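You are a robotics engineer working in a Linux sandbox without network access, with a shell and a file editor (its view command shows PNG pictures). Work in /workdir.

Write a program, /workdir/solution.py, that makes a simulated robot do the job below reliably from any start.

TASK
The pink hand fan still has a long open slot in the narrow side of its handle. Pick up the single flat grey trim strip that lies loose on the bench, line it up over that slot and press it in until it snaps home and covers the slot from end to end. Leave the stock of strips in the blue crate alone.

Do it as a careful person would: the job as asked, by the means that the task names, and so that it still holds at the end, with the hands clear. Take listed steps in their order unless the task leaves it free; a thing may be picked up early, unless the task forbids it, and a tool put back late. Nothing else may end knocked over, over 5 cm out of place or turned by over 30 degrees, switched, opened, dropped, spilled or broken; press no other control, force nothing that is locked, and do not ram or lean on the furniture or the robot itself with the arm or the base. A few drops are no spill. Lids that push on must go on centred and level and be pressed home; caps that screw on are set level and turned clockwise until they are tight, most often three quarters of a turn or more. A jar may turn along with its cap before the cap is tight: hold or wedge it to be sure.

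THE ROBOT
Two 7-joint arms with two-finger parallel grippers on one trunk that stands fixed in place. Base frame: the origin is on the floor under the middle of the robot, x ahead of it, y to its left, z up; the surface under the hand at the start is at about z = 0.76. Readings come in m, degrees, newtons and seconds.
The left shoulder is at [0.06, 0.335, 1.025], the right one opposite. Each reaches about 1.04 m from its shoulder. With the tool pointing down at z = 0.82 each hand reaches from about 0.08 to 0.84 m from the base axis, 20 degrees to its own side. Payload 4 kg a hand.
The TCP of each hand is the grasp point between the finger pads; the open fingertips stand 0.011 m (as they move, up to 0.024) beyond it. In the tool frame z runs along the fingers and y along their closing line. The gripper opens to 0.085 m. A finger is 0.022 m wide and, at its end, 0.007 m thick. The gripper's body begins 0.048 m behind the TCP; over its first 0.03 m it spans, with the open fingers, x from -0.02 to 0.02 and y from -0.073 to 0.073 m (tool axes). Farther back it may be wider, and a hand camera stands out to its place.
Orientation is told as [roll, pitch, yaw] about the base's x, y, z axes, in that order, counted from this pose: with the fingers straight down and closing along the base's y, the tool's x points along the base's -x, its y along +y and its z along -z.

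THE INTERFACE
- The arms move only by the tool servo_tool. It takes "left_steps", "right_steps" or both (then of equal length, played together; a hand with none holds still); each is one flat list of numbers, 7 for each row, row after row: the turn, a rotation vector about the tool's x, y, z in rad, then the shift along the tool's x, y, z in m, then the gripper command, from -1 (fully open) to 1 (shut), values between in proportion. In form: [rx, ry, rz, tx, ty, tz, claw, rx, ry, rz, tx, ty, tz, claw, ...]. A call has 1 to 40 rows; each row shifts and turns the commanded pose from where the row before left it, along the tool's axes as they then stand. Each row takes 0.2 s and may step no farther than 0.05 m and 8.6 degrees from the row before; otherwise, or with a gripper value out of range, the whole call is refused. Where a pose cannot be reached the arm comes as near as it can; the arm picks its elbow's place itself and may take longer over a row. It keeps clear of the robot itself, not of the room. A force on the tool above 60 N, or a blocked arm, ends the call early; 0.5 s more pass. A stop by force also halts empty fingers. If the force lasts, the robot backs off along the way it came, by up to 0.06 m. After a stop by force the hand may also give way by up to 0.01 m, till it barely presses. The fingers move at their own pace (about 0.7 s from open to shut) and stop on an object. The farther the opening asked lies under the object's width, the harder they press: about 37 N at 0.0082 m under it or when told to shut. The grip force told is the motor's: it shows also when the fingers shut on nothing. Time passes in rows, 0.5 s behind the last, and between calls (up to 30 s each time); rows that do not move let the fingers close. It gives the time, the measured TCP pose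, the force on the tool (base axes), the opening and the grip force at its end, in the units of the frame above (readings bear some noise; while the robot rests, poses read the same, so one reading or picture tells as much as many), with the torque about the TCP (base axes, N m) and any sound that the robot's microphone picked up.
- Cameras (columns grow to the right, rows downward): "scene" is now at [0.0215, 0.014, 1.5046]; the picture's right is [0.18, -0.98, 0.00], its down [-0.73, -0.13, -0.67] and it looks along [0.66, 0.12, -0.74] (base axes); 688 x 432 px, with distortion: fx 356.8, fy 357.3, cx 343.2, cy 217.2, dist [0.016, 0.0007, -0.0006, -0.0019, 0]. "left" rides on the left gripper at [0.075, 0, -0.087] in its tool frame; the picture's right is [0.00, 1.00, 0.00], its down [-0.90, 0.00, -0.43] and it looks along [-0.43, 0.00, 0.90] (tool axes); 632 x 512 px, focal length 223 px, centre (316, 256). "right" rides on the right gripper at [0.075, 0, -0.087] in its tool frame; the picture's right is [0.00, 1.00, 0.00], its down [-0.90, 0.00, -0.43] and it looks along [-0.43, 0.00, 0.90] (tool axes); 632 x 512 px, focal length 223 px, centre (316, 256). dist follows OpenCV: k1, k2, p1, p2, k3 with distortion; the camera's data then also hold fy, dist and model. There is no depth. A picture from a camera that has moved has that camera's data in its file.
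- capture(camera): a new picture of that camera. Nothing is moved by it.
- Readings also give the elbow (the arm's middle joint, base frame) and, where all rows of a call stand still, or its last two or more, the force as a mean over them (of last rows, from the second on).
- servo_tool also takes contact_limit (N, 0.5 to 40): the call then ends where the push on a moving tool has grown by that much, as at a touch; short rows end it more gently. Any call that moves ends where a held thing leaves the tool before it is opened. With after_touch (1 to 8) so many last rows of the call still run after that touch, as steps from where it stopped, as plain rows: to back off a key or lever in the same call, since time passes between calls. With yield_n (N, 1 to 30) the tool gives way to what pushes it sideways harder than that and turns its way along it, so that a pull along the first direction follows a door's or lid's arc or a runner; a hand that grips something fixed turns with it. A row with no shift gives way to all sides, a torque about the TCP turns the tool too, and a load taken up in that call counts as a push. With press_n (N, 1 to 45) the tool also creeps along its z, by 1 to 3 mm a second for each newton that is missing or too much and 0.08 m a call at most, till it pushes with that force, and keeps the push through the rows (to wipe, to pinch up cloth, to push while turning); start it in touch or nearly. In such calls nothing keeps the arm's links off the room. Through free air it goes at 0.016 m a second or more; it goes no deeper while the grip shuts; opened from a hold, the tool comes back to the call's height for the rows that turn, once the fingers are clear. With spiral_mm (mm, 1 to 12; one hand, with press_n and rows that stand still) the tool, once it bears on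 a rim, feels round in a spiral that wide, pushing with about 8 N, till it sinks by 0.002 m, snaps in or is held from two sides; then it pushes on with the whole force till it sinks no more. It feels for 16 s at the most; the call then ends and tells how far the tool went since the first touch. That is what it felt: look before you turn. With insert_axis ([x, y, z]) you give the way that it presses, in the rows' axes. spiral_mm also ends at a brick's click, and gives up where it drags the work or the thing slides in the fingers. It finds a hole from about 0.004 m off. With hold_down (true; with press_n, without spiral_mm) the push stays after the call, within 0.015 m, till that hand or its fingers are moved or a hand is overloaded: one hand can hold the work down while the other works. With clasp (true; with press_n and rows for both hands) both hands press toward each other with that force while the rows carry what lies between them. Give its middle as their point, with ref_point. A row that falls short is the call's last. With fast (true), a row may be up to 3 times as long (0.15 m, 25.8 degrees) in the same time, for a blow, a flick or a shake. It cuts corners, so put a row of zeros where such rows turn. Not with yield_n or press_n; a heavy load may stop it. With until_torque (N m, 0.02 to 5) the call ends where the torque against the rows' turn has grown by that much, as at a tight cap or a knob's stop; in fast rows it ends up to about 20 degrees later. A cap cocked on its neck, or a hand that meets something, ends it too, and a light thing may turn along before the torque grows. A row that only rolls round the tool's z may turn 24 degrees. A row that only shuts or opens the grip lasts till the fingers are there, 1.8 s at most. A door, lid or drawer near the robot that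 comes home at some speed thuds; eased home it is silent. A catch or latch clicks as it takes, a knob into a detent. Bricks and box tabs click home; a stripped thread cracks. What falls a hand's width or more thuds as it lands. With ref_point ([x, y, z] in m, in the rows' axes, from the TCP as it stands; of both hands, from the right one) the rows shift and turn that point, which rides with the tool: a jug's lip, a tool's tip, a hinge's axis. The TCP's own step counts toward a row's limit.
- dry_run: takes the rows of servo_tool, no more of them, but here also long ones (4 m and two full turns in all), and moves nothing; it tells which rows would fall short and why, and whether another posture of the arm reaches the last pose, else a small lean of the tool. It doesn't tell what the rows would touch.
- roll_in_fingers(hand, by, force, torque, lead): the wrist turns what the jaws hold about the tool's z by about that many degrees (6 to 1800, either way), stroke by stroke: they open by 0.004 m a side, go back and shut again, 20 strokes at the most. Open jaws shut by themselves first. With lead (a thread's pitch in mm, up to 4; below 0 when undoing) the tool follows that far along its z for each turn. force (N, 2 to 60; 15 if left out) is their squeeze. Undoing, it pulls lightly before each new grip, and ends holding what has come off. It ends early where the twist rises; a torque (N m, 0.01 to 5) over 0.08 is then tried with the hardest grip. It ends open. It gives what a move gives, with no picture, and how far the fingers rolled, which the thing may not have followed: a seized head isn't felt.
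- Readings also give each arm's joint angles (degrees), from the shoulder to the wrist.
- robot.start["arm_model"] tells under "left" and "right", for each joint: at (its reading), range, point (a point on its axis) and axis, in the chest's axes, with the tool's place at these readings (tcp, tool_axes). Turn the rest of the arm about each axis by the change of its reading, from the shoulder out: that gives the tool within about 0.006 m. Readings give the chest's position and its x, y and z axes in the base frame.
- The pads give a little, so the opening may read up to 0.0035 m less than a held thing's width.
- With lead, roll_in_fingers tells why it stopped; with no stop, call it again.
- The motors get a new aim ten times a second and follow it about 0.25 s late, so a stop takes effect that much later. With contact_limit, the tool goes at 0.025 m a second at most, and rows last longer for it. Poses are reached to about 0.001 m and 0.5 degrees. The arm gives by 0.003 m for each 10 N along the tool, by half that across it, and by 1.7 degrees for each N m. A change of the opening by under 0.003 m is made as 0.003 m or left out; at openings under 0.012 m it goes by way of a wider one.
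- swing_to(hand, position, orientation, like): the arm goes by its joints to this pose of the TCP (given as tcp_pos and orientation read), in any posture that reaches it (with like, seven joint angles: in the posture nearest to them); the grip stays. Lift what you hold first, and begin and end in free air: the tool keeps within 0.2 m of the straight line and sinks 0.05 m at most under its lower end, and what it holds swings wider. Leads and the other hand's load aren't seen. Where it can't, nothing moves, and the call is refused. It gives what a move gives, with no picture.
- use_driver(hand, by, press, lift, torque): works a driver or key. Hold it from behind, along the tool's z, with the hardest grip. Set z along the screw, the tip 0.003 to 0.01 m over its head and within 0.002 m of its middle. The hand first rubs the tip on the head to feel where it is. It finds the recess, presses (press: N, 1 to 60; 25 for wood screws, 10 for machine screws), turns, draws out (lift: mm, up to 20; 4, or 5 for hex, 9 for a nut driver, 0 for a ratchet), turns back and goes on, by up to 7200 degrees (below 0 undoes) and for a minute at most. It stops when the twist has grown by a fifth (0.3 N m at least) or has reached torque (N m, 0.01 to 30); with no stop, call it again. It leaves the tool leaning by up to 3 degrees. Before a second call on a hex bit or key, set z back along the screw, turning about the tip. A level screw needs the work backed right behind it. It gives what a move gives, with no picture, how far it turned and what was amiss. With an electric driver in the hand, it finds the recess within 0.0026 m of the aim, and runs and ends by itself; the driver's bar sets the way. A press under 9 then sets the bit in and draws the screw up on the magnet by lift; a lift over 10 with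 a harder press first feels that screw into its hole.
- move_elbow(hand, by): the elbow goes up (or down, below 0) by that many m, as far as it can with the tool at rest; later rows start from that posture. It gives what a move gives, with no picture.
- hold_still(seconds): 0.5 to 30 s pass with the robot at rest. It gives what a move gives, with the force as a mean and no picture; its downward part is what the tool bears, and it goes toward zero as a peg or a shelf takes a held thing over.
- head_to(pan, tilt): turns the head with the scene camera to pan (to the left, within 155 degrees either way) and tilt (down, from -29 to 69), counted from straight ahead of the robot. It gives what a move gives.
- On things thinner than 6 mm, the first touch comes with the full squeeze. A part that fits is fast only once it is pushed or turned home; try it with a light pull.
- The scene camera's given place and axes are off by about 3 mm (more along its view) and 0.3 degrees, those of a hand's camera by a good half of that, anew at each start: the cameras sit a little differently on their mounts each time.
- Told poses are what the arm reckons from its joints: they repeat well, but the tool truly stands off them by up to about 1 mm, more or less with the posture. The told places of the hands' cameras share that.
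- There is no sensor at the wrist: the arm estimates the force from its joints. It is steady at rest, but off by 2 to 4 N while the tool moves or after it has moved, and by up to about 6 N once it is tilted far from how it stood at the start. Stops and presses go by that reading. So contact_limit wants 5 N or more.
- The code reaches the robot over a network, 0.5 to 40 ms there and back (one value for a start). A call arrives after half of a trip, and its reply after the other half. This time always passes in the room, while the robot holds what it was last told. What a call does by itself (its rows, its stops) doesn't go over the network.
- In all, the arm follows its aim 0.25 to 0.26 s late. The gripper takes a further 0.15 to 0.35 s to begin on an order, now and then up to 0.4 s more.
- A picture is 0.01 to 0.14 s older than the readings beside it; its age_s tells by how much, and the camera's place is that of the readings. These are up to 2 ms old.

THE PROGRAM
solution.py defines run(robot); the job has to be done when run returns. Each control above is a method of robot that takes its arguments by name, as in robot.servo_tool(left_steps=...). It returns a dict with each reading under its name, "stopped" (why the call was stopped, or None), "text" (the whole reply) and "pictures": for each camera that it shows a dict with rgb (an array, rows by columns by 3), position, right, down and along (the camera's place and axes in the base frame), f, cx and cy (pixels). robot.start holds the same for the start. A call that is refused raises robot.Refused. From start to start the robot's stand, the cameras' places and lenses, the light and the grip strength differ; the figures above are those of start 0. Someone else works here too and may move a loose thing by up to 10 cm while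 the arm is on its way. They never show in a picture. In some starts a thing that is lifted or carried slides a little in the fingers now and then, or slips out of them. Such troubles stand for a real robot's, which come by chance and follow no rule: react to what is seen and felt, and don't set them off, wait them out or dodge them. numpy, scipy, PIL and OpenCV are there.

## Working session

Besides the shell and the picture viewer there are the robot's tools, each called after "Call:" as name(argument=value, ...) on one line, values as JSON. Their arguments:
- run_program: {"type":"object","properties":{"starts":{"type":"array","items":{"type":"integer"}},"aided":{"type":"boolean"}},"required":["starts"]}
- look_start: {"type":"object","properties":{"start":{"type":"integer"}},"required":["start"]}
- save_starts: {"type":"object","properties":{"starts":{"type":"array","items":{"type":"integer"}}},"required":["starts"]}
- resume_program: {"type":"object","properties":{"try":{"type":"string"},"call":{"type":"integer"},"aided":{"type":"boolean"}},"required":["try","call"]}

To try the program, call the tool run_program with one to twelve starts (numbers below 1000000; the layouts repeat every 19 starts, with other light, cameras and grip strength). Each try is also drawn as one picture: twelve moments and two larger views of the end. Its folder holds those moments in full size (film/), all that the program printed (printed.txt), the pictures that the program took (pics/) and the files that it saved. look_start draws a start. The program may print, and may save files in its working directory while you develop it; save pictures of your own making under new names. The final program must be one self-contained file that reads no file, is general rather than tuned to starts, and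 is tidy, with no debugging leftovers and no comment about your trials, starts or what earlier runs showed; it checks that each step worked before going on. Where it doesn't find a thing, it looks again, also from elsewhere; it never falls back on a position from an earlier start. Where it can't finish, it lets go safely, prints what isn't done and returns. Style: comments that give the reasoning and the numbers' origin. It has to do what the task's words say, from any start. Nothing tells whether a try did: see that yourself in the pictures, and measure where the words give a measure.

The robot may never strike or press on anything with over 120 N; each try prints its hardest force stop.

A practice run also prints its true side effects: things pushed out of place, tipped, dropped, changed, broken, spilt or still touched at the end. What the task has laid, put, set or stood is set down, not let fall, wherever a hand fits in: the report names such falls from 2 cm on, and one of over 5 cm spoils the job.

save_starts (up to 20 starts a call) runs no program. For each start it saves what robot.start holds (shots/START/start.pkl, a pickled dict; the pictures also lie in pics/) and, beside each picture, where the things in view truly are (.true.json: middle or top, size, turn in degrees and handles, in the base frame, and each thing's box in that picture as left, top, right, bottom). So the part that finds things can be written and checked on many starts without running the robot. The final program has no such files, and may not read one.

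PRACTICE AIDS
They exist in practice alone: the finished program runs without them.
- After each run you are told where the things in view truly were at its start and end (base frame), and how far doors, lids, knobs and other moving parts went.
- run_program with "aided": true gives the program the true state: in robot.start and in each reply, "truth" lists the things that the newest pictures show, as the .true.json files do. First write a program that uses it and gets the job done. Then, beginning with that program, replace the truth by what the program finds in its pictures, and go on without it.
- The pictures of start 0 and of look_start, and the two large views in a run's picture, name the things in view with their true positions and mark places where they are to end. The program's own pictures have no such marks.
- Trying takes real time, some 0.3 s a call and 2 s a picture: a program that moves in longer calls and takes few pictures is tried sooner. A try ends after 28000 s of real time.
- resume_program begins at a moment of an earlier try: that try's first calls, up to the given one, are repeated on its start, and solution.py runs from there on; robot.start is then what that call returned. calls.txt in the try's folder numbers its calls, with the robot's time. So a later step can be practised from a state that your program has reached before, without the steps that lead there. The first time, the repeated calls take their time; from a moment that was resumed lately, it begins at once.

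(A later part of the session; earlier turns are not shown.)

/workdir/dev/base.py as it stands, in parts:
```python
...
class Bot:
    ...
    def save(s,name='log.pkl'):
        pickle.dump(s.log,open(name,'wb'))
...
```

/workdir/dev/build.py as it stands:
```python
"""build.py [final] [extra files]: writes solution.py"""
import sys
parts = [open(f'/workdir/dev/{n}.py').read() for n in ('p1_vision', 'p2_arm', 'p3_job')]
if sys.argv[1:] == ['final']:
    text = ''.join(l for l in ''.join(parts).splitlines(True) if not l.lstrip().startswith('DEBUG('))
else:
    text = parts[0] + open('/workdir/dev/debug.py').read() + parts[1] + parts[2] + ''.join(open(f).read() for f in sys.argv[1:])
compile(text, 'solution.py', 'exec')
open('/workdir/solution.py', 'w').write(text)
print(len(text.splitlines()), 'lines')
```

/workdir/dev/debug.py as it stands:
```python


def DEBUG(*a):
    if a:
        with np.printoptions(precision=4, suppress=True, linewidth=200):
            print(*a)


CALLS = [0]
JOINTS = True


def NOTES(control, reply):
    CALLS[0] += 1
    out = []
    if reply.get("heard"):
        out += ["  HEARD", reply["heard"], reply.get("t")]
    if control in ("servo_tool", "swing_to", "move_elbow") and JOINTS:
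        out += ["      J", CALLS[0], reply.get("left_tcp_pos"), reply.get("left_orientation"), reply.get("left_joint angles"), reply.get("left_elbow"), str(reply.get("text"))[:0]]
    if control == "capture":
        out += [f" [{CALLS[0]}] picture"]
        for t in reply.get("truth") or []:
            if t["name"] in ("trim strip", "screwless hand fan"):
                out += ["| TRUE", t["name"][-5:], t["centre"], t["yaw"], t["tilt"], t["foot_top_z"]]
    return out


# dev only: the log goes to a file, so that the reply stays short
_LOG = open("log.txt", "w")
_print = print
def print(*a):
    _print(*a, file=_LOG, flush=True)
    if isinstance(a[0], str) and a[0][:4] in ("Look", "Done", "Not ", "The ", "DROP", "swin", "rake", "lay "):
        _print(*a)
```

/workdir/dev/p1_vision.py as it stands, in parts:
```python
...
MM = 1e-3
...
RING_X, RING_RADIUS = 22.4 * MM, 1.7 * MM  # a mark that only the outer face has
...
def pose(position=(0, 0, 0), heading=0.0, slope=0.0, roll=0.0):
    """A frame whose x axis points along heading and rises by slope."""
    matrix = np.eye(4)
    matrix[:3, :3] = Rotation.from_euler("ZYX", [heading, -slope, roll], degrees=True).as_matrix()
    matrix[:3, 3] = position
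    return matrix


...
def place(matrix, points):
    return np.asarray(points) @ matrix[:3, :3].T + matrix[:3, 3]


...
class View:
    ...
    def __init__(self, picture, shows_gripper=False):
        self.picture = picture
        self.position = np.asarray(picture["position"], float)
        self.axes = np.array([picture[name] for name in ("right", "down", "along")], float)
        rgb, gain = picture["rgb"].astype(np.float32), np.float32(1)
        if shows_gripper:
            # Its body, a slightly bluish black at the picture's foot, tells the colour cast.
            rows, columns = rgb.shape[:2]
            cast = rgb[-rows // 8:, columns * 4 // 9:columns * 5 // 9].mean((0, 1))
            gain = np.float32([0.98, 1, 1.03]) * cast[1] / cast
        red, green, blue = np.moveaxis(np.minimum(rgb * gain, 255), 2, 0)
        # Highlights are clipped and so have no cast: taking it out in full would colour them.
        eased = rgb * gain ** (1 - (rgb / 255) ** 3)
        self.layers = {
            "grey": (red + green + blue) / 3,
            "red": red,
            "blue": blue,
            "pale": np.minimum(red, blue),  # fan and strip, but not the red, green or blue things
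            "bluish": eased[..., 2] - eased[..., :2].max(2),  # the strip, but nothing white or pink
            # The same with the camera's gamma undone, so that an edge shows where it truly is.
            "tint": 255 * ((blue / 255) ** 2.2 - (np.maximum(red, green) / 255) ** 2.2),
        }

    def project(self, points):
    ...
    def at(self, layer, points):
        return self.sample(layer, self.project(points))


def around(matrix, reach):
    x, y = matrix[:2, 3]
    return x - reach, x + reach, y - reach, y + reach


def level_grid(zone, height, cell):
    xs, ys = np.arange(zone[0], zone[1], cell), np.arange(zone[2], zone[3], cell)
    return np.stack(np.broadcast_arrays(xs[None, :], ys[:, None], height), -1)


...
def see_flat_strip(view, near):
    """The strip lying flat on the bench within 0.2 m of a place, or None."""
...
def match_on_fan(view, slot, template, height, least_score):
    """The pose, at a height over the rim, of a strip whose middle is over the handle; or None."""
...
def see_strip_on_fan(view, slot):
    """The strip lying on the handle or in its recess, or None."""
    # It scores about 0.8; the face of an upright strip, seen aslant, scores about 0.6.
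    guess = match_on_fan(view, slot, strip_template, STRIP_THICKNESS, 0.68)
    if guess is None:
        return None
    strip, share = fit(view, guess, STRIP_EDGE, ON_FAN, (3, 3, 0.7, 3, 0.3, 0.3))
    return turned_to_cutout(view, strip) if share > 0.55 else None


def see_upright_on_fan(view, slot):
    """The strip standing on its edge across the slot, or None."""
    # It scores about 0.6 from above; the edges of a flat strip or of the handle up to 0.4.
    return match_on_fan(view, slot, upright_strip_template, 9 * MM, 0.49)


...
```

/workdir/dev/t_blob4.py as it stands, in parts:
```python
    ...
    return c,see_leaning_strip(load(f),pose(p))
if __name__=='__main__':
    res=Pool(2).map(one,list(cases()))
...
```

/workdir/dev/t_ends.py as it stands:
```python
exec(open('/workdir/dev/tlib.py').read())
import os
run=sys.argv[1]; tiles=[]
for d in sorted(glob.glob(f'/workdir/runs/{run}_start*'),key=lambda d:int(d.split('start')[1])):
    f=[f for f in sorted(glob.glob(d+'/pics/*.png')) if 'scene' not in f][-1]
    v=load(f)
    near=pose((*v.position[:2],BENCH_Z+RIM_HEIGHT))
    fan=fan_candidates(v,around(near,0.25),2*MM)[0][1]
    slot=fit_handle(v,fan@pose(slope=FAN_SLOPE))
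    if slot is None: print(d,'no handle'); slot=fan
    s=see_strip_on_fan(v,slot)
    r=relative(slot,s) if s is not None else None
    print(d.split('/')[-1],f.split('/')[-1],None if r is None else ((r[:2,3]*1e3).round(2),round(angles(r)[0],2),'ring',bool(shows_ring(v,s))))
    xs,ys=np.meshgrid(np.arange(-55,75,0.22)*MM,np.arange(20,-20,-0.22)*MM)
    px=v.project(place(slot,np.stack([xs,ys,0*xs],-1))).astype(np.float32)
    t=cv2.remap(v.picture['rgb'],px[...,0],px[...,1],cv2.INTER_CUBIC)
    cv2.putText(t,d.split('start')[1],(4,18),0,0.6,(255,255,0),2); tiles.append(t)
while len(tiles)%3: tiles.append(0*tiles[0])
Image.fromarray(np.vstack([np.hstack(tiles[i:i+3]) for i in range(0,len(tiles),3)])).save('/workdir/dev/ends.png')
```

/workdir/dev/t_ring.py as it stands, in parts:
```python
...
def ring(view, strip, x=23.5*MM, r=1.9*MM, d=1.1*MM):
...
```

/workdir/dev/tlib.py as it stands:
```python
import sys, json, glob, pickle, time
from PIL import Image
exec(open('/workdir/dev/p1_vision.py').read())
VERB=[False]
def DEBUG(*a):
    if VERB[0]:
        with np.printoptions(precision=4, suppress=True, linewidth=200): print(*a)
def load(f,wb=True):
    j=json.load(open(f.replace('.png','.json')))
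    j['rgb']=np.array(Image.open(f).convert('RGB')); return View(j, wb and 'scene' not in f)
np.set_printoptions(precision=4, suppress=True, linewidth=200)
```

```bash
cd /workdir && python3 - <<'E'
p='dev/p1_vision.py'; s=open(p).read()
s=s.replace("""    # It scores about 0.6 from above; the edges of a flat strip or of the handle up to 0.4.
    return match_on_fan(view, slot, upright_strip_template, 9 * MM, 0.49)""","""    # It scores 0.5 to 0.6; the edges of a flat strip or of the handle stay under 0.4.
    return match_on_fan(view, slot, upright_strip_template, 9 * MM, 0.44)""")
s=s.replace("# It scores about 0.8; the face of an upright strip, seen aslant, scores about 0.6.","# It scores 0.8 to 0.9; the face of an upright strip, seen aslant, scores up to 0.6.")
s=s.replace("""# The same with the camera's gamma undone, so that an edge shows where it truly is.""","""# The like with the camera's gamma undone, so that an edge shows where it truly is.""")
open(p,'w').write(s)
E
python3 dev/build.py final; grep -c DEBUG solution.py; awk 'length>100{print FILENAME": "FNR}' solution.py; python3 -m pyflakes solution.py 2>&1 | head; diff solution.py dev/final_v1.py; cp solution.py dev/final_v2.py
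```

```text
1064 lines
0
python3.13: No module named pyflakes
88c88
<         rgb, gain = picture["rgb"].astype(np.float32), np.float32(1)
---
>         rgb = picture["rgb"].astype(np.float32)
93,96c93,95
<             gain = np.float32([0.98, 1, 1.03]) * cast[1] / cast
<         red, green, blue = np.moveaxis(np.minimum(rgb * gain, 255), 2, 0)
<         # Highlights are clipped and so have no cast: taking it out in full would colour them.
<         eased = rgb * gain ** (1 - (rgb / 255) ** 3)
---
>             rgb = np.minimum(rgb * np.float32([0.98, 1, 1.03]) * cast[1] / cast, 255)
>         red, green, blue = np.moveaxis(rgb, 2, 0)
>         other = np.maximum(red, green)
102,104c101,103
<             "bluish": eased[..., 2] - eased[..., :2].max(2),  # the strip, but nothing white or pink
<             # The like with the camera's gamma undone, so that an edge shows where it truly is.
<             "tint": 255 * ((blue / 255) ** 2.2 - (np.maximum(red, green) / 255) ** 2.2),
---
>             "bluish": blue - other,         # the strip, but not the white, pink or green things
>             # The same with the camera's gamma undone, so that an edge shows where it truly is.
>             "tint": 255 * ((blue / 255) ** 2.2 - (other / 255) ** 2.2),
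341c340
<     # It scores 0.8 to 0.9; the face of an upright strip, seen aslant, scores up to 0.6.
---
>     # It scores about 0.8; the face of an upright strip, seen aslant, scores about 0.6.
351,352c350,351
<     # It scores 0.5 to 0.6; the edges of a flat strip or of the handle stay under 0.4.
<     return match_on_fan(view, slot, upright_strip_template, 9 * MM, 0.44)
---
>     # It scores about 0.6 from above; the edges of a flat strip or of the handle up to 0.4.
>     return match_on_fan(view, slot, upright_strip_template, 9 * MM, 0.49)
598c597,598
<             stopped = self.move(at_height(self.hand(), floor), step=MM, contact_limit=5)
---
>             if not self.move(at_height(self.hand(), floor), step=MM, contact_limit=5):
>                 break
601,602d600
<             if not stopped:
<                 break
```

Call:
run_program(starts=[2001,3502,4703,5904,7105,8306,9507,10708,21909,33110,44311,55512])

```text
start 2001: the program ran to its end; ended at 76 s after 47 calls; force stops 0; side effects: none; picture: runs/046_start2001/film.png
truly, at the start (base frame, m): screwless hand fan middle [0.813, -0.078, 0.783], turned -18.0 degrees; charging cable middle [0.814, -0.17, 0.763]; trim strip middle [0.72, 0.05, 0.761], turned -90.0 degrees; red work block middle [0.85, -0.3, 0.775], turned -87.0 degrees; driver bit middle [0.753, -0.511, 0.777], turned to -0.0 degrees (shut 0.0, open 360.0); small screwdriver middle [0.891, -0.374, 0.764], turned -78.0 degrees; fan head middle [0.897, -0.106, 0.788], turned to 0.0 degrees (shut 0.0, open 80.0)
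truly, at the end (base frame, m): screwless hand fan middle [0.813, -0.078, 0.783], turned -18.0 degrees
truly, parts that move: driver bit turns from 0 (shut) to 360 (open) degrees: -0 at the start, -0 to -0 on the way, -0 at the end; fan head turns from 0 (shut) to 80 (open) degrees: 0 at the start, 0 to 0 on the way, 0 at the end; fan button slides from 0 (shut) to 1 (open) mm: -0 at the start, -0 to -0 on the way, -0 at the end
Done: the strip has snapped home and covers the slot.

start 3502: the program ran to its end; ended at 76 s after 47 calls; force stops 0; side effects: none; picture: runs/046_start3502/film.png
truly, at the start (base frame, m): screwless hand fan middle [0.813, -0.079, 0.783], turned -18.0 degrees; trim strip middle [0.72, 0.05, 0.761], turned -90.0 degrees; charging cable middle [0.814, -0.17, 0.763]
truly, at the end (base frame, m): screwless hand fan middle [0.813, -0.079, 0.783], turned -18.0 degrees
truly, parts that move: fan head turns from 0 (shut) to 80 (open) degrees: 0 at the start, 0 to 0 on the way, 0 at the end; fan button slides from 0 (shut) to 1 (open) mm: -0 at the start, -0 to -0 on the way, -0 at the end; driver bit turns from 0 (shut) to 360 (open) degrees: -0 at the start, -0 to -0 on the way, -0 at the end
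Done: the strip has snapped home and covers the slot.

start 4703: the program ran to its end; ended at 75 s after 49 calls; force stops 0; side effects: none; picture: runs/046_start4703/film.png
truly, at the start (base frame, m): screwless hand fan middle [0.713, -0.079, 0.783], turned -18.0 degrees; trim strip middle [0.62, 0.05, 0.761], turned -90.0 degrees; charging cable middle [0.714, -0.17, 0.763]
truly, at the end (base frame, m): screwless hand fan middle [0.714, -0.077, 0.783], turned -18.0 degrees; driver bit middle [0.653, -0.511, 0.777], turned to -0.0 degrees (shut 0.0, open 360.0); small screw middle [0.658, -0.357, 0.761], turned 30.0 degrees
truly, parts that move: driver bit turns from 0 (shut) to 360 (open) degrees: -0 at the start, -0 to -0 on the way, -0 at the end; fan head turns from 0 (shut) to 80 (open) degrees: 0 at the start, 0 to 0 on the way, 0 at the end; fan button slides from 0 (shut) to 1 (open) mm: -0 at the start, -0 to -0 on the way, -0 at the end
Done: the strip has snapped home and covers the slot.

start 5904: the program ran to its end; ended at 75 s after 45 calls; force stops 0; side effects: none; picture: runs/046_start5904/film.png
truly, at the start (base frame, m): screwless hand fan middle [0.763, -0.078, 0.783], turned -18.0 degrees; trim strip middle [0.67, 0.05, 0.761], turned -90.0 degrees; charging cable middle [0.764, -0.17, 0.763]; red work block middle [0.8, -0.3, 0.775], turned -87.0 degrees; driver bit middle [0.703, -0.511, 0.777], turned to -0.0 degrees (shut 0.0, open 360.0); small screwdriver middle [0.841, -0.374, 0.764], turned -78.0 degrees
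truly, at the end (base frame, m): screwless hand fan middle [0.763, -0.078, 0.783], turned -18.0 degrees; driver bit middle [0.703, -0.511, 0.777], turned to -0.0 degrees (shut 0.0, open 360.0)
truly, parts that move: driver bit turns from 0 (shut) to 360 (open) degrees: -0 at the start, -0 to -0 on the way, -0 at the end; fan head turns from 0 (shut) to 80 (open) degrees: 0 at the start, 0 to 0 on the way, 0 at the end; fan button slides from 0 (shut) to 1 (open) mm: -0 at the start, -0 to -0 on the way, -0 at the end
Done: the strip has snapped home and covers the slot.

start 7105: the program ran to its end; ended at 80 s after 52 calls; force stops 0; side effects: none; picture: runs/046_start7105/film.png
truly, at the start (base frame, m): screwless hand fan middle [0.763, -0.078, 0.783], turned -18.0 degrees; charging cable middle [0.764, -0.17, 0.763]; trim strip middle [0.67, 0.05, 0.761], turned -90.0 degrees; red work block middle [0.8, -0.3, 0.775], turned -87.0 degrees; fan head middle [0.847, -0.106, 0.788], turned to 0.0 degrees (shut 0.0, open 80.0); charging plug middle [0.86, -0.171, 0.765], turned -91.0 degrees; driver bit middle [0.703, -0.511, 0.777], turned to -0.0 degrees (shut 0.0, open 360.0)
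truly, at the end (base frame, m): screwless hand fan middle [0.763, -0.079, 0.783], turned -18.0 degrees; driver bit middle [0.703, -0.511, 0.777], turned to -0.0 degrees (shut 0.0, open 360.0); small screw middle [0.708, -0.357, 0.761], turned 30.0 degrees
truly, parts that move: fan head turns from 0 (shut) to 80 (open) degrees: 0 at the start, 0 to 0 on the way, 0 at the end; driver bit turns from 0 (shut) to 360 (open) degrees: -0 at the start, -0 to -0 on the way, -0 at the end; fan button slides from 0 (shut) to 1 (open) mm: -0 at the start, -0 to -0 on the way, -0 at the end
Done: the strip has snapped home and covers the slot.

start 8306: the program ran to its end; ended at 77 s after 46 calls; force stops 0; side effects: none; picture: runs/046_start8306/film.png
truly, at the start (base frame, m): screwless hand fan middle [0.813, -0.079, 0.783], turned -18.0 degrees; trim strip middle [0.72, 0.05, 0.761], turned -90.0 degrees
truly, at the end (base frame, m): screwless hand fan middle [0.813, -0.079, 0.783], turned -18.0 degrees
truly, parts that move: fan head turns from 0 (shut) to 80 (open) degrees: 0 at the start, 0 to 0 on the way, 0 at the end; fan button slides from 0 (shut) to 1 (open) mm: -0 at the start, -0 to -0 on the way, -0 at the end
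Done: the strip has snapped home and covers the slot.

start 9507: the program ran to its end; ended at 78 s after 46 calls; force stops 0; side effects: none; picture: runs/046_start9507/film.png
truly, at the start (base frame, m): screwless hand fan middle [0.713, -0.079, 0.783], turned -18.0 degrees; trim strip middle [0.62, 0.05, 0.761], turned -90.0 degrees; driver bit middle [0.653, -0.511, 0.777], turned to -0.0 degrees (shut 0.0, open 360.0); red work block middle [0.75, -0.3, 0.775], turned -88.0 degrees; small screwdriver middle [0.791, -0.375, 0.764], turned -78.0 degrees; charging cable middle [0.714, -0.17, 0.763]; charging plug middle [0.81, -0.171, 0.765], turned -91.0 degrees; fan head middle [0.797, -0.106, 0.788], turned to 0.0 degrees (shut 0.0, open 80.0); electric screwdriver middle [0.664, -0.648, 0.779], turned -85.0 degrees; start lever middle [0.693, -0.647, 0.779], turned to -0.0 degrees (shut 0.0, open 6.0); direction switch middle [0.644, -0.689, 0.78], slid to -0.0 (shut 0.0, open 0.008)
truly, at the end (base frame, m): screwless hand fan middle [0.713, -0.079, 0.783], turned -18.0 degrees; driver bit middle [0.653, -0.511, 0.777], turned to -0.0 degrees (shut 0.0, open 360.0)
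truly, parts that move: driver bit turns from 0 (shut) to 360 (open) degrees: -0 at the start, -0 to -0 on the way, -0 at the end; fan head turns from 0 (shut) to 80 (open) degrees: 0 at the start, 0 to 0 on the way, 0 at the end; start lever turns from 0 (shut) to 6 (open) degrees: -0 at the start, -0 to -0 on the way, -0 at the end; direction switch slides from 0 (shut) to 8 (open) mm: -0 at the start, -0 to -0 on the way, -0 at the end; fan button slides from 0 (shut) to 1 (open) mm: -0 at the start, -0 to -0 on the way, -0 at the end
Done: the strip has snapped home and covers the slot.

start 10708: the program ran to its end; ended at 78 s after 45 calls; force stops 0; side effects: none; picture: runs/046_start10708/film.png
truly, at the start (base frame, m): screwless hand fan middle [0.763, -0.079, 0.783], turned -18.0 degrees; charging cable middle [0.764, -0.17, 0.763]; red work block middle [0.8, -0.3, 0.775], turned -88.0 degrees; driver bit middle [0.703, -0.511, 0.777], turned to -0.0 degrees (shut 0.0, open 360.0); small screwdriver middle [0.841, -0.375, 0.764], turned -78.0 degrees; trim strip middle [0.67, 0.05, 0.761], turned -90.0 degrees
truly, at the end (base frame, m): screwless hand fan middle [0.763, -0.079, 0.783], turned -18.0 degrees; driver bit middle [0.703, -0.511, 0.777], turned to -0.0 degrees (shut 0.0, open 360.0)
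truly, parts that move: driver bit turns from 0 (shut) to 360 (open) degrees: -0 at the start, -0 to -0 on the way, -0 at the end; fan head turns from 0 (shut) to 80 (open) degrees: 0 at the start, 0 to 0 on the way, 0 at the end; fan button slides from 0 (shut) to 1 (open) mm: -0 at the start, -0 to -0 on the way, -0 at the end
Done: the strip has snapped home and covers the slot.

start 21909: the program ran to its end; ended at 94 s after 52 calls; force stops 0; side effects: none; picture: runs/046_start21909/film.png
truly, at the start (base frame, m): screwless hand fan middle [0.763, -0.079, 0.783], turned -18.0 degrees; trim strip middle [0.67, 0.05, 0.761], turned -90.0 degrees; driver bit middle [0.703, -0.511, 0.777], turned to -0.0 degrees (shut 0.0, open 360.0); red work block middle [0.8, -0.3, 0.775], turned -88.0 degrees; charging cable middle [0.764, -0.17, 0.763]; small screwdriver middle [0.841, -0.375, 0.764], turned -78.0 degrees; charging plug middle [0.86, -0.171, 0.765], turned -91.0 degrees; fan head middle [0.847, -0.106, 0.788], turned to 0.0 degrees (shut 0.0, open 80.0); electric screwdriver middle [0.714, -0.648, 0.779], turned -85.0 degrees; start lever middle [0.743, -0.647, 0.779], turned to -0.0 degrees (shut 0.0, open 6.0)
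truly, at the end (base frame, m): screwless hand fan middle [0.763, -0.079, 0.783], turned -18.0 degrees; driver bit middle [0.703, -0.511, 0.777], turned to -0.0 degrees (shut 0.0, open 360.0); small screw middle [0.708, -0.357, 0.761], turned 30.0 degrees
truly, parts that move: driver bit turns from 0 (shut) to 360 (open) degrees: -0 at the start, -0 to -0 on the way, -0 at the end; fan head turns from 0 (shut) to 80 (open) degrees: 0 at the start, 0 to 0 on the way, 0 at the end; start lever turns from 0 (shut) to 6 (open) degrees: -0 at the start, -0 to -0 on the way, -0 at the end; fan button slides from 0 (shut) to 1 (open) mm: -0 at the start, -0 to -0 on the way, -0 at the end
Looking again: stopped in row 2 (left hand): the held thing left the tool; the commanded pose is now the measured one
Done: the strip has snapped home and covers the slot.

start 33110: the program ran to its end; ended at 112 s after 65 calls; force stops 0; side effects: none; picture: runs/046_start33110/film.png
truly, at the start (base frame, m): screwless hand fan middle [0.813, -0.078, 0.783], turned -18.0 degrees; trim strip middle [0.72, 0.05, 0.761], turned -90.0 degrees; charging cable middle [0.814, -0.17, 0.763]; red work block middle [0.85, -0.3, 0.775], turned -87.0 degrees
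truly, at the end (base frame, m): screwless hand fan middle [0.813, -0.079, 0.783], turned -18.0 degrees
truly, parts that move: fan head turns from 0 (shut) to 80 (open) degrees: 0 at the start, 0 to 0 on the way, 0 at the end; fan button slides from 0 (shut) to 1 (open) mm: -0 at the start, -0 to -0 on the way, -0 at the end; driver bit turns from 0 (shut) to 360 (open) degrees: -0 at the start, -0 to -0 on the way, -0 at the end
Looking again: stopped in row 10 (left hand): the held thing left the tool; the commanded pose is now the measured one
Done: the strip has snapped home and covers the slot.

start 44311: the program ran to its end; ended at 76 s after 44 calls; force stops 0; side effects: none; picture: runs/046_start44311/film.png
truly, at the start (base frame, m): screwless hand fan middle [0.813, -0.079, 0.783], turned -18.0 degrees; trim strip middle [0.72, 0.05, 0.761], turned -90.0 degrees; charging cable middle [0.814, -0.17, 0.763]; red work block middle [0.85, -0.3, 0.775], turned -88.0 degrees
truly, at the end (base frame, m): screwless hand fan middle [0.813, -0.079, 0.783], turned -18.0 degrees
truly, parts that move: fan head turns from 0 (shut) to 80 (open) degrees: 0 at the start, 0 to 0 on the way, 0 at the end; fan button slides from 0 (shut) to 1 (open) mm: -0 at the start, -0 to -0 on the way, -0 at the end; driver bit turns from 0 (shut) to 360 (open) degrees: -0 at the start, -0 to -0 on the way, -0 at the end
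Done: the strip has snapped home and covers the slot.

start 55512: the program ran to its end; ended at 77 s after 44 calls; force stops 0; side effects: none; picture: runs/046_start55512/film.png
truly, at the start (base frame, m): screwless hand fan middle [0.713, -0.079, 0.783], turned -18.0 degrees; charging cable middle [0.714, -0.17, 0.763]; red work block middle [0.75, -0.3, 0.775], turned -88.0 degrees; small screwdriver middle [0.791, -0.375, 0.764], turned -78.0 degrees; trim strip middle [0.62, 0.05, 0.761], turned -90.0 degrees; fan head middle [0.797, -0.106, 0.788], turned to 0.0 degrees (shut 0.0, open 80.0); driver bit middle [0.653, -0.511, 0.777], turned to -0.0 degrees (shut 0.0, open 360.0); charging plug middle [0.81, -0.171, 0.765], turned -91.0 degrees
truly, at the end (base frame, m): screwless hand fan middle [0.713, -0.079, 0.783], turned -18.0 degrees; driver bit middle [0.653, -0.511, 0.777], turned to -0.0 degrees (shut 0.0, open 360.0)
truly, parts that move: fan head turns from 0 (shut) to 80 (open) degrees: 0 at the start, 0 to 0 on the way, 0 at the end; driver bit turns from 0 (shut) to 360 (open) degrees: -0 at the start, -0 to -0 on the way, -0 at the end; fan button slides from 0 (shut) to 1 (open) mm: -0 at the start, -0 to -0 on the way, -0 at the end
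Done: the strip has snapped home and covers the slot.
```

```bash
cd /workdir && python3 dev/t_ends.py 046
```

```text
046_start2001 057_left.png (array([-0.42, -0.04]), np.float64(0.07), 'ring', True)
046_start3502 057_left.png (array([-1.5 ,  0.07]), np.float64(-0.47), 'ring', True)
046_start4703 059_left.png (array([-0.11, -0.01]), np.float64(-0.41), 'ring', True)
046_start5904 055_left.png (array([-0.34, -0.1 ]), np.float64(-0.25), 'ring', True)
046_start7105 062_left.png (array([-0.27, -0.01]), np.float64(-0.44), 'ring', True)
046_start8306 056_left.png (array([-0.23,  0.02]), np.float64(0.24), 'ring', True)
046_start9507 056_left.png (array([-0.28,  0.01]), np.float64(0.52), 'ring', True)
046_start10708 055_left.png (array([-0.13, -0.13]), np.float64(0.32), 'ring', True)
046_start21909 065_left.png (array([-0.31, -0.09]), np.float64(-0.31), 'ring', True)
046_start33110 080_left.png (array([-0.25, -0.04]), np.float64(0.03), 'ring', True)
046_start44311 054_left.png (array([-0.39, -0.02]), np.float64(-0.23), 'ring', True)
046_start55512 054_left.png (array([-0.05, -0.09]), np.float64(-0.02), 'ring', False)
```

View /workdir/dev/ends.png

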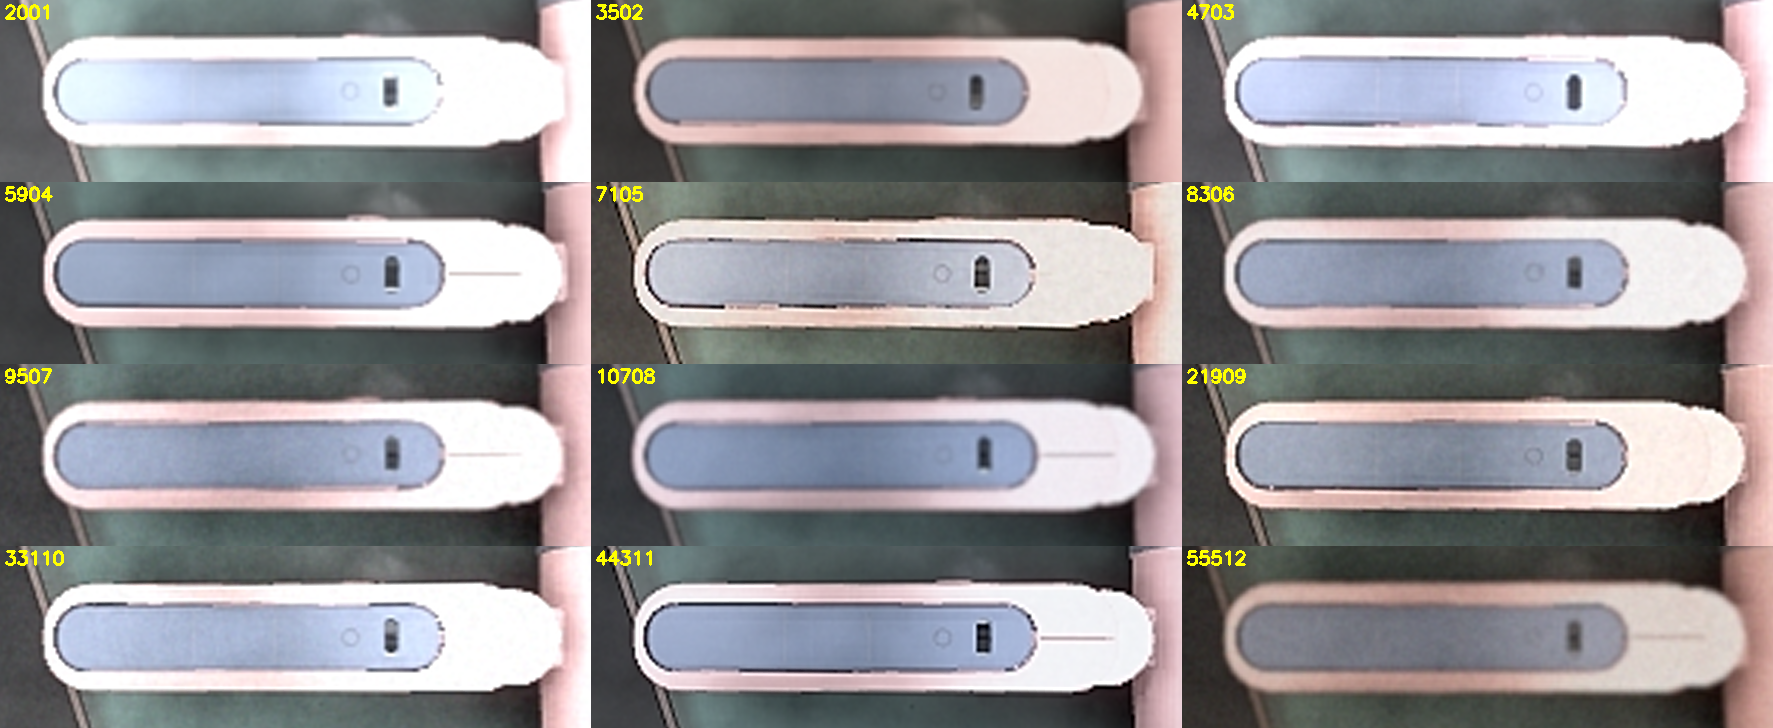

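View /workdir/runs/046_start33110/film.png

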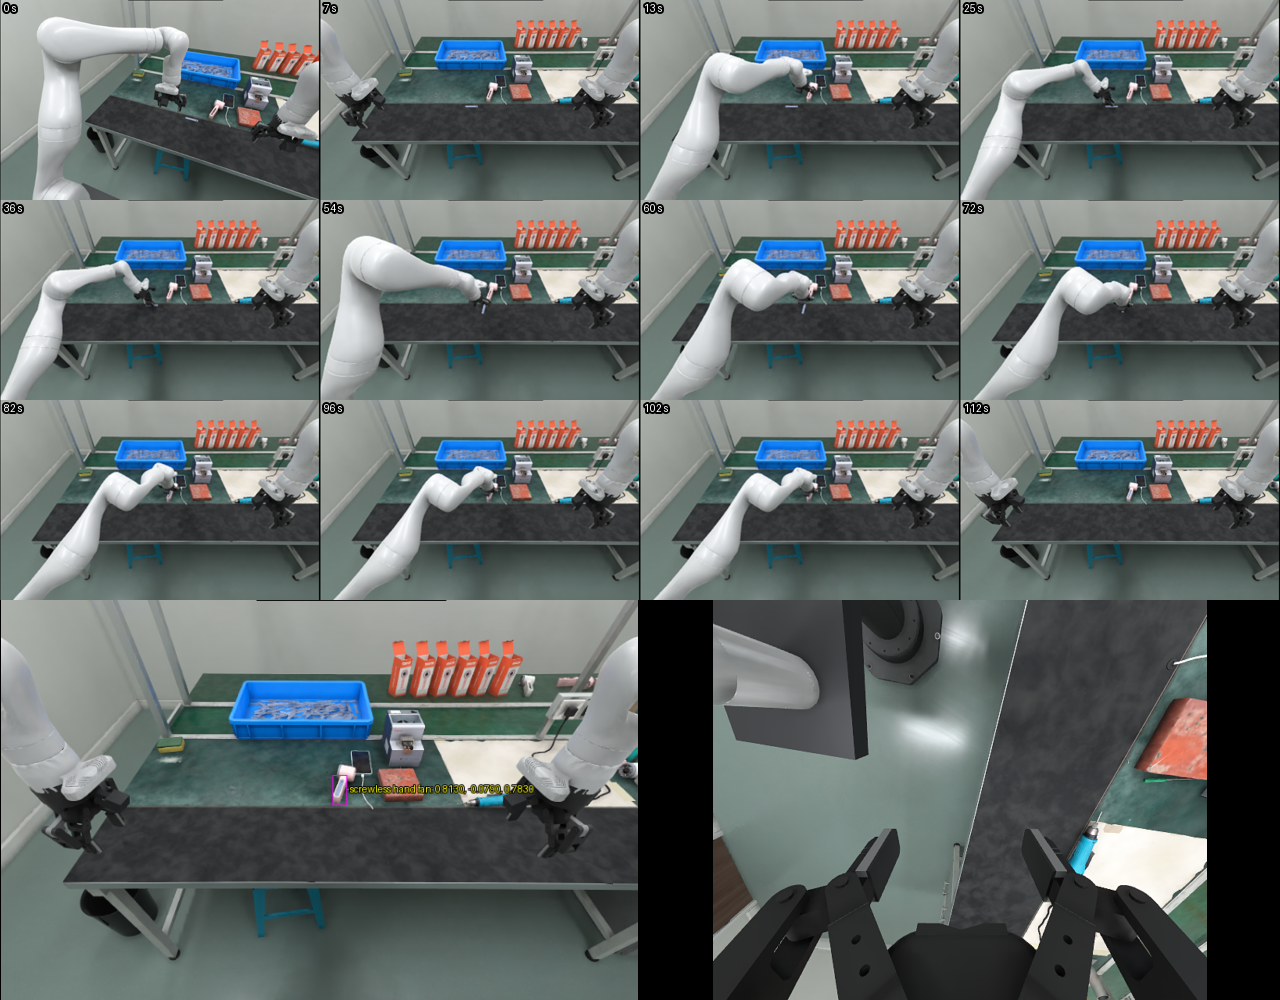

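```bash
cd /workdir && cat dev/t_ring2.py; cat runs/046_start55512/calls.txt | cut -c1-160 | head -50; ls runs/046_start55512/pics
```

```text
exec(open('dev/tlib.py').read())
import re
def rings(view,strip,red):
    turns = np.radians(np.arange(0, 360, 15))
    circle = np.stack([np.cos(turns), np.sin(turns), 0 * turns], -1)
    circles = (RING_RADIUS + np.array([-1.1, 0, 1.1]) * MM)[:, None, None] * circle
    cs = []
    for centre in level_grid((RING_X - 0.6 * MM, RING_X + 0.7 * MM, -0.6 * MM, 0.7 * MM), 0, 0.3 * MM).reshape(-1, 3):
        inside, on, outside = view.at("grey", place(strip, centre + circles))
        cs.append(red(inside,on,outside))
    return max(cs)
R=[lambda i,o,u,w=w: (w*i+(1-w)*u-o).mean()/max(o.mean(),50) for w in (0.5,0.3,0.15,0.0)]
tiles=[]
for d in sorted(glob.glob('runs/02[1-9]_start*')):
    txt=open(d+'/printed.txt').read().splitlines()
    pics=[p for p in sorted(glob.glob(d+'/pics/*.png')) if not p.split('/')[-1].startswith('000')]
    lines=[(i,l) for i,l in enumerate(txt) if '] picture' in l]
    if len(pics)!=len(lines): continue
    for p,(i,l) in zip(pics,lines):
        m=re.search(r'd fan \[(.*?)\] (\S+) .*strip \[(.*?)\] (\S+) (\S+)',l)
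        nxt=[]
        for k in txt[i+1:]:
            if '] picture' in k: break
            nxt.append(k)
        if not m or not any('ring ' in k for k in nxt): continue
        fan=np.array(eval(m[1])); fy=float(m[2]); st=np.array(eval(m[3]))
        v=load(p)
        if st[2]>0.79:
            slot=fit_handle(v,pose(fan,fy)@pose((-0.0115,0,0.8024-fan[2]),slope=3.2)); s=see_strip_on_fan(v,slot)
        else: s=see_flat_strip(v,pose(st))
        print(p[5:],m[5],st[2],np.round([rings(v,s,r) for r in R],3))
        P=np.stack(np.broadcast_arrays(np.arange(10,44,0.15)[None,:]*MM,np.arange(8,-8,-0.15)[:,None]*MM,0),-1)
        px=v.project(place(s,P)).astype(np.float32)
        tiles.append(cv2.remap(v.picture['rgb'],px[...,0],px[...,1],cv2.INTER_CUBIC))
while len(tiles)%5: tiles.append(tiles[0]*0)
Image.fromarray(np.vstack([np.hstack(tiles[i:i+5]) for i in range(0,len(tiles),5)])).save('pics/rings.png')
1 3.0 s servo_tool
2 5.9 s servo_tool
3 7.1 s head_to
4 7.2 s capture
5 13.8 s servo_tool
6 13.8 s capture
7 17.1 s servo_tool
8 17.1 s capture
9 20.2 s servo_tool
10 20.3 s capture
11 23.8 s servo_tool
12 25.7 s servo_tool
13 25.8 s capture
14 27.3 s servo_tool
15 30.6 s servo_tool
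16 32.2 s servo_tool
17 33.0 s servo_tool
18 34.1 s servo_tool
19 34.9 s servo_tool
20 36.0 s servo_tool
21 37.2 s servo_tool
22 40.1 s servo_tool
23 40.1 s capture
24 43.4 s servo_tool
25 43.4 s capture
26 44.6 s servo_tool
27 44.6 s capture
28 45.8 s servo_tool
29 47.2 s servo_tool
30 48.7 s servo_tool
31 48.8 s capture
32 51.0 s servo_tool
33 55.8 s servo_tool
34 57.6 s servo_tool
35 59.1 s servo_tool
36 60.6 s servo_tool
37 62.2 s servo_tool
38 63.8 s servo_tool
39 65.3 s servo_tool
40 66.8 s servo_tool
41 69.6 s servo_tool
42 71.0 s servo_tool
43 71.0 s capture
44 76.9 s servo_tool
000_left.json
000_left.png
000_right.json
000_right.png
000_scene.json
000_scene.png
005_scene.json
005_scene.png
008_left.json
008_left.png
010_left.json
010_left.png
013_left.json
013_left.png
017_left.json
017_left.png
029_left.json
029_left.png
031_left.json
031_left.png
033_left.json
033_left.png
038_left.json
038_left.png
054_left.json
054_left.png
```

```bash
cd /workdir && cat > dev/t_ring3.py <<'E'
exec(open('/workdir/dev/tlib.py').read())
from multiprocessing import Pool
cv2.setNumThreads(1)
def contrast(view,strip,x=RING_X,rad=(-1.1,0,1.1)):
    turns = np.radians(np.arange(0, 360, 15))
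    circle = np.stack([np.cos(turns), np.sin(turns), 0 * turns], -1)
    circles = (RING_RADIUS + np.array(rad) * MM)[:, None, None] * circle
    cs = []
    for centre in level_grid(around(pose((x, 0, 0)), 0.6 * MM), 0, 0.3 * MM).reshape(-1, 3):
        inside, on, outside = view.at("grey", place(strip, centre + circles)).mean(1)
        cs.append(((inside + outside) / 2 - on) / max(on, 50))
    return max(cs)
def one(f):
    v=load(f)
    if v.position[2]>0.93 or v.axes[2,2]>-0.9: return None
    s=see_flat_strip(v,pose(v.position))
    if s is None: return None
    d=np.linalg.norm(v.position-place(s,(RING_X,0,0)))
    P=np.stack(np.broadcast_arrays(np.arange(10,44,0.2)[None,:]*MM,np.arange(8,-8,-0.2)[:,None]*MM,0),-1)
    px=v.project(place(s,P)).astype(np.float32)
    return f[14:],round(d,3),round(float(contrast(v,s)),4),[round(float(contrast(v,s,x)),4) for x in (-RING_X,-0.028,0.016)],cv2.remap(v.picture['rgb'],px[...,0],px[...,1],cv2.INTER_CUBIC)
if __name__=='__main__':
    fs=[f for r in sys.argv[1:] for f in sorted(glob.glob(f'/workdir/runs/{r}_start*/pics/*.png')) if 'scene' not in f and '/000' not in f]
    R=sorted([r for r in Pool(2).map(one,fs) if r],key=lambda r:r[2])
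    pickle.dump(R,open('/workdir/dev/ring.pkl','wb'))
    for r in R: print(r[:4])
    tiles=[]
    for r in R[:60]:
        t=r[4].copy(); cv2.putText(t,'%.3f'%r[2],(2,12),0,0.4,(255,255,0),1); tiles.append(t)
    while len(tiles)%10: tiles.append(tiles[0]*0)
    Image.fromarray(np.vstack([np.hstack(tiles[i:i+10]) for i in range(0,len(tiles),10)])).save('/workdir/pics/rings3.png')
E
time python3 dev/t_ring3.py 039 040 044 045 046
```

```text
('039_start20/pics/133_left.png', np.float64(0.155), -0.0039, [0.0063, 0.0016, 0.0059])
('039_start17/pics/041_left.png', np.float64(0.15), -0.0027, [-0.0057, 0.0107, 0.0012])
('039_start18/pics/144_left.png', np.float64(0.172), -0.0011, [0.0056, 0.0042, 0.006])
('044_start32/pics/252_left.png', np.float64(0.172), 0.0001, [0.004, 0.0025, 0.0037])
('039_start18/pics/255_left.png', np.float64(0.151), 0.0002, [0.0014, 0.0066, 0.0069])
('045_start202/pics/049_left.png', np.float64(0.172), 0.0003, [-0.0014, 0.0065, 0.0009])
('044_start32/pics/245_left.png', np.float64(0.152), 0.0006, [0.0065, 0.0041, 0.0079])
('040_start30/pics/054_left.png', np.float64(0.172), 0.0009, [0.0036, 0.0042, 0.0024])
('044_start32/pics/167_left.png', np.float64(0.15), 0.0011, [0.0028, 0.0032, 0.0081])
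('044_start31/pics/213_left.png', np.float64(0.172), 0.0012, [0.0014, 0.0045, 0.0018])
('039_start20/pics/189_right.png', np.float64(0.15), 0.0013, [0.0069, 0.0043, 0.0024])
('039_start24/pics/065_left.png', np.float64(0.15), 0.0017, [0.0031, 0.0078, 0.0036])
('039_start20/pics/163_right.png', np.float64(0.155), 0.0018, [-0.0004, 0.0033, 0.0032])
('039_start20/pics/196_right.png', np.float64(0.17), 0.0021, [0.0011, 0.0058, 0.0004])
('039_start20/pics/226_right.png', np.float64(0.172), 0.0021, [0.0075, 0.0049, 0.0023])
('040_start33/pics/052_left.png', np.float64(0.171), 0.0021, [0.0032, 0.007, 0.0059])
('044_start32/pics/176_left.png', np.float64(0.173), 0.0028, [0.0039, 0.0065, 0.0009])
('039_start18/pics/046_left.png', np.float64(0.152), 0.0032, [0.0041, 0.0066, 0.0048])
('040_start30/pics/042_left.png', np.float64(0.152), 0.0032, [0.0083, 0.0038, 0.0074])
('040_start28/pics/041_left.png', np.float64(0.151), 0.0033, [0.0013, 0.0048, 0.0023])
('039_start15/pics/103_left.png', np.float64(0.151), 0.0038, [0.0036, 0.0094, 0.0035])
('040_start28/pics/048_left.png', np.float64(0.171), 0.0038, [0.0037, 0.0053, 0.0038])
('040_start33/pics/044_left.png', np.float64(0.152), 0.0038, [0.0012, 0.0032, 0.012])
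('039_start24/pics/072_left.png', np.float64(0.173), 0.0041, [0.0068, 0.004, 0.0034])
('039_start18/pics/054_left.png', np.float64(0.172), 0.0044, [0.0056, 0.0059, 0.0024])
('039_start15/pics/114_left.png', np.float64(0.172), 0.0046, [-0.001, 0.0134, 0.0012])
('045_start202/pics/042_left.png', np.float64(0.152), 0.0046, [0.0114, 0.0026, 0.0017])
('039_start20/pics/219_right.png', np.float64(0.152), 0.005, [0.0038, 0.0026, 0.0056])
('044_start30/pics/043_left.png', np.float64(0.158), 0.0051, [0.0031, 0.0031, 0.0026])
('039_start18/pics/261_left.png', np.float64(0.173), 0.0052, [0.0015, 0.0036, -0.0022])
('044_start30/pics/050_left.png', np.float64(0.172), 0.0059, [-0.002, 0.0031, -0.0001])
('039_start20/pics/156_left.png', np.float64(0.148), 0.0064, [0.02, 0.0115, 0.0044])
('039_start17/pics/048_left.png', np.float64(0.171), 0.0089, [-0.0, 0.0044, 0.0012])
('044_start31/pics/204_left.png', np.float64(0.153), 0.0113, [0.0025, 0.0087, 0.0037])
('039_start18/pics/133_left.png', np.float64(0.151), 0.0118, [0.0027, 0.005, 0.0032])
('039_start15/pics/053_left.png', np.float64(0.154), 0.0125, [0.0027, 0.0014, 0.0016])
('045_start404/pics/017_left.png', np.float64(0.153), 0.0318, [0.0036, 0.0062, 0.0023])
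('039_start18/pics/191_left.png', np.float64(0.172), 0.0323, [0.005, -0.0016, 0.0005])
('039_start18/pics/016_left.png', np.float64(0.151), 0.0343, [0.011, 0.0017, 0.0016])
('039_start18/pics/306_left.png', np.float64(0.151), 0.0347, [0.0073, 0.0054, 0.004])
('039_start18/pics/217_left.png', np.float64(0.15), 0.0348, [0.0023, 0.01, 0.0048])
('039_start18/pics/168_left.png', np.float64(0.151), 0.0357, [0.0074, 0.0122, 0.0087])
('039_start23/pics/016_left.png', np.float64(0.152), 0.0362, [0.0007, 0.0055, 0.0013])
('039_start22/pics/017_left.png', np.float64(0.151), 0.0393, [0.0034, 0.0048, 0.0003])
('039_start18/pics/081_left.png', np.float64(0.151), 0.0395, [0.0112, 0.0113, 0.0031])
('039_start18/pics/285_left.png', np.float64(0.151), 0.0399, [0.0044, 0.0032, 0.0002])
('039_start20/pics/248_right.png', np.float64(0.151), 0.0421, [0.0035, 0.0023, 0.0051])
('046_start55512/pics/017_left.png', np.float64(0.152), 0.0422, [0.0111, 0.0165, 0.0026])
('039_start14/pics/016_left.png', np.float64(0.15), 0.0452, [0.0045, 0.0054, 0.0014])
('045_start1111/pics/017_left.png', np.float64(0.152), 0.0453, [0.0019, 0.0038, 0.0026])
('045_start707/pics/016_left.png', np.float64(0.152), 0.0473, [0.001, 0.0063, 0.0042])
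('045_start1212/pics/016_left.png', np.float64(0.151), 0.0479, [0.0076, 0.004, 0.0015])
('046_start10708/pics/016_left.png', np.float64(0.151), 0.0518, [0.0011, -0.0004, -0.0009])
('039_start17/pics/016_left.png', np.float64(0.152), 0.0544, [0.0195, 0.0084, 0.0006])
('039_start20/pics/046_left.png', np.float64(0.151), 0.0571, [0.0119, 0.0066, 0.0104])
('040_start31/pics/017_left.png', np.float64(0.151), 0.0596, [0.0046, 0.0045, 0.0033])
('039_start15/pics/017_left.png', np.float64(0.151), 0.0597, [0.0101, -0.0005, 0.0037])
('039_start20/pics/016_left.png', np.float64(0.152), 0.06, [0.0037, 0.0018, 0.0011])
('039_start17/pics/075_left.png', np.float64(0.152), 0.0608, [0.0095, 0.0074, 0.0078])
('045_start303/pics/016_left.png', np.float64(0.152), 0.061, [0.0038, 0.0016, -0.0001])
('044_start31/pics/016_left.png', np.float64(0.152), 0.0624, [0.0078, 0.0073, -0.0006])
('039_start15/pics/140_left.png', np.float64(0.15), 0.0682, [0.0076, 0.0046, 0.0046])
('039_start15/pics/080_left.png', np.float64(0.152), 0.0715, [0.0033, 0.0024, 0.0099])
('046_start9507/pics/017_left.png', np.float64(0.152), 0.0715, [0.0084, 0.0076, -0.0066])
('044_start35/pics/017_left.png', np.float64(0.152), 0.0725, [0.0085, 0.0035, -0.0004])
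('039_start16/pics/016_left.png', np.float64(0.151), 0.0726, [0.0054, 0.008, 0.0077])
('040_start27/pics/016_left.png', np.float64(0.151), 0.073, [0.0012, 0.0031, 0.0018])
('046_start3502/pics/016_left.png', np.float64(0.152), 0.0733, [0.0043, 0.0021, 0.0028])
('046_start2001/pics/016_left.png', np.float64(0.151), 0.0749, [0.0009, 0.0029, 0.0029])
('040_start35/pics/016_left.png', np.float64(0.15), 0.0751, [0.0082, 0.0044, 0.0024])
('045_start909/pics/017_left.png', np.float64(0.152), 0.0757, [0.0102, 0.001, 0.0033])
('039_start21/pics/016_left.png', np.float64(0.15), 0.0799, [0.0117, 0.0055, 0.0065])
('045_start1010/pics/016_left.png', np.float64(0.151), 0.0799, [0.0023, 0.0029, 0.0046])
('046_start8306/pics/016_left.png', np.float64(0.152), 0.08, [0.0034, 0.0076, 0.0114])
('039_start19/pics/016_left.png', np.float64(0.152), 0.0807, [0.0044, 0.0013, 0.0036])
('040_start26/pics/017_left.png', np.float64(0.152), 0.0821, [0.0064, 0.0069, 0.0015])
('040_start28/pics/016_left.png', np.float64(0.152), 0.0837, [0.0014, 0.0071, 0.0058])
('040_start30/pics/017_left.png', np.float64(0.151), 0.0846, [0.0031, 0.005, 0.0022])
('040_start32/pics/017_left.png', np.float64(0.152), 0.0847, [0.0004, 0.0043, 0.0056])
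('044_start30/pics/080_left.png', np.float64(0.151), 0.0859, [0.0127, 0.0036, 0.0069])
('039_start24/pics/016_left.png', np.float64(0.151), 0.0864, [0.0009, 0.004, 0.0008])
('039_start25/pics/017_left.png', np.float64(0.152), 0.0864, [0.0062, 0.0047, 0.0018])
('044_start25/pics/016_left.png', np.float64(0.151), 0.0868, [-0.003, 0.0003, 0.001])
('040_start28/pics/077_left.png', np.float64(0.152), 0.0875, [0.0059, 0.0059, 0.0015])
('044_start28/pics/017_left.png', np.float64(0.152), 0.0879, [0.0033, 0.003, 0.0073])
('045_start606/pics/017_left.png', np.float64(0.153), 0.0883, [0.0015, 0.0057, 0.0019])
('040_start30/pics/081_left.png', np.float64(0.151), 0.0907, [0.008, 0.0086, 0.0092])
('044_start31/pics/236_left.png', np.float64(0.153), 0.0926, [0.0074, 0.0039, 0.0042])
('044_start33/pics/133_left.png', np.float64(0.171), 0.0931, [0.0097, 0.0094, -0.0024])
('044_start32/pics/017_left.png', np.float64(0.151), 0.094, [0.0079, 0.0039, 0.0015])
('044_start36/pics/044_left.png', np.float64(0.173), 0.0948, [0.0021, 0.0049, 0.0011])
('044_start36/pics/075_left.png', np.float64(0.152), 0.095, [0.0028, 0.0034, 0.0054])
('046_start4703/pics/016_left.png', np.float64(0.152), 0.0958, [0.0051, 0.0089, 0.0039])
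('039_start24/pics/040_left.png', np.float64(0.15), 0.096, [0.0125, 0.0097, 0.0011])
('044_start30/pics/016_left.png', np.float64(0.151), 0.0963, [0.0079, 0.0032, 0.0004])
('044_start36/pics/016_left.png', np.float64(0.152), 0.0979, [0.0039, 0.0029, -0.0001])
('045_start101/pics/016_left.png', np.float64(0.151), 0.098, [0.012, 0.0067, 0.0005])
('040_start36/pics/016_left.png', np.float64(0.151), 0.0985, [0.0017, 0.0049, 0.0021])
('046_start33110/pics/042_left.png', np.float64(0.151), 0.0987, [0.0079, 0.0117, 0.0102])
('039_start24/pics/098_left.png', np.float64(0.15), 0.1003, [0.0128, 0.0076, 0.0003])
('040_start33/pics/016_left.png', np.float64(0.151), 0.1007, [0.008, 0.0036, -0.002])
('046_start5904/pics/016_left.png', np.float64(0.152), 0.1016, [0.001, 0.0087, 0.0002])
('044_start32/pics/201_left.png', np.float64(0.151), 0.1033, [0.0089, -0.0001, -0.0018])
('044_start33/pics/017_left.png', np.float64(0.152), 0.105, [0.0078, 0.0008, 0.003])
('044_start32/pics/277_left.png', np.float64(0.151), 0.1059, [0.009, 0.012, 0.005])
('045_start202/pics/076_left.png', np.float64(0.152), 0.11, [0.0059, 0.0135, 0.0041])
('040_start37/pics/016_left.png', np.float64(0.151), 0.1103, [0.0014, 0.0072, -0.0004])
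('045_start808/pics/017_left.png', np.float64(0.152), 0.1103, [-0.0004, -0.0005, 0.0076])
('040_start34/pics/016_left.png', np.float64(0.151), 0.1122, [0.0078, 0.0002, 0.0037])
('046_start33110/pics/017_left.png', np.float64(0.153), 0.1154, [0.0068, 0.0091, 0.0055])
('040_start29/pics/017_left.png', np.float64(0.153), 0.1184, [0.0033, 0.0025, 0.0045])
('045_start505/pics/016_left.png', np.float64(0.151), 0.1185, [0.0038, 0.004, 0.0012])
('040_start33/pics/080_left.png', np.float64(0.151), 0.1198, [0.008, 0.0085, 0.0102])
('044_start33/pics/159_left.png', np.float64(0.152), 0.127, [0.0116, 0.007, 0.0108])
('045_start202/pics/016_left.png', np.float64(0.151), 0.1276, [0.005, 0.0017, 0.0049])
('046_start21909/pics/017_left.png', np.float64(0.153), 0.1304, [0.0127, 0.0081, 0.0198])
('046_start7105/pics/016_left.png', np.float64(0.15), 0.1407, [0.0048, 0.0058, 0.0073])
('046_start44311/pics/016_left.png', np.float64(0.151), 0.1479, [0.0052, 0.006, 0.0])
real	1m0.224s
user	1m50.089s
sys	0m3.996s
```

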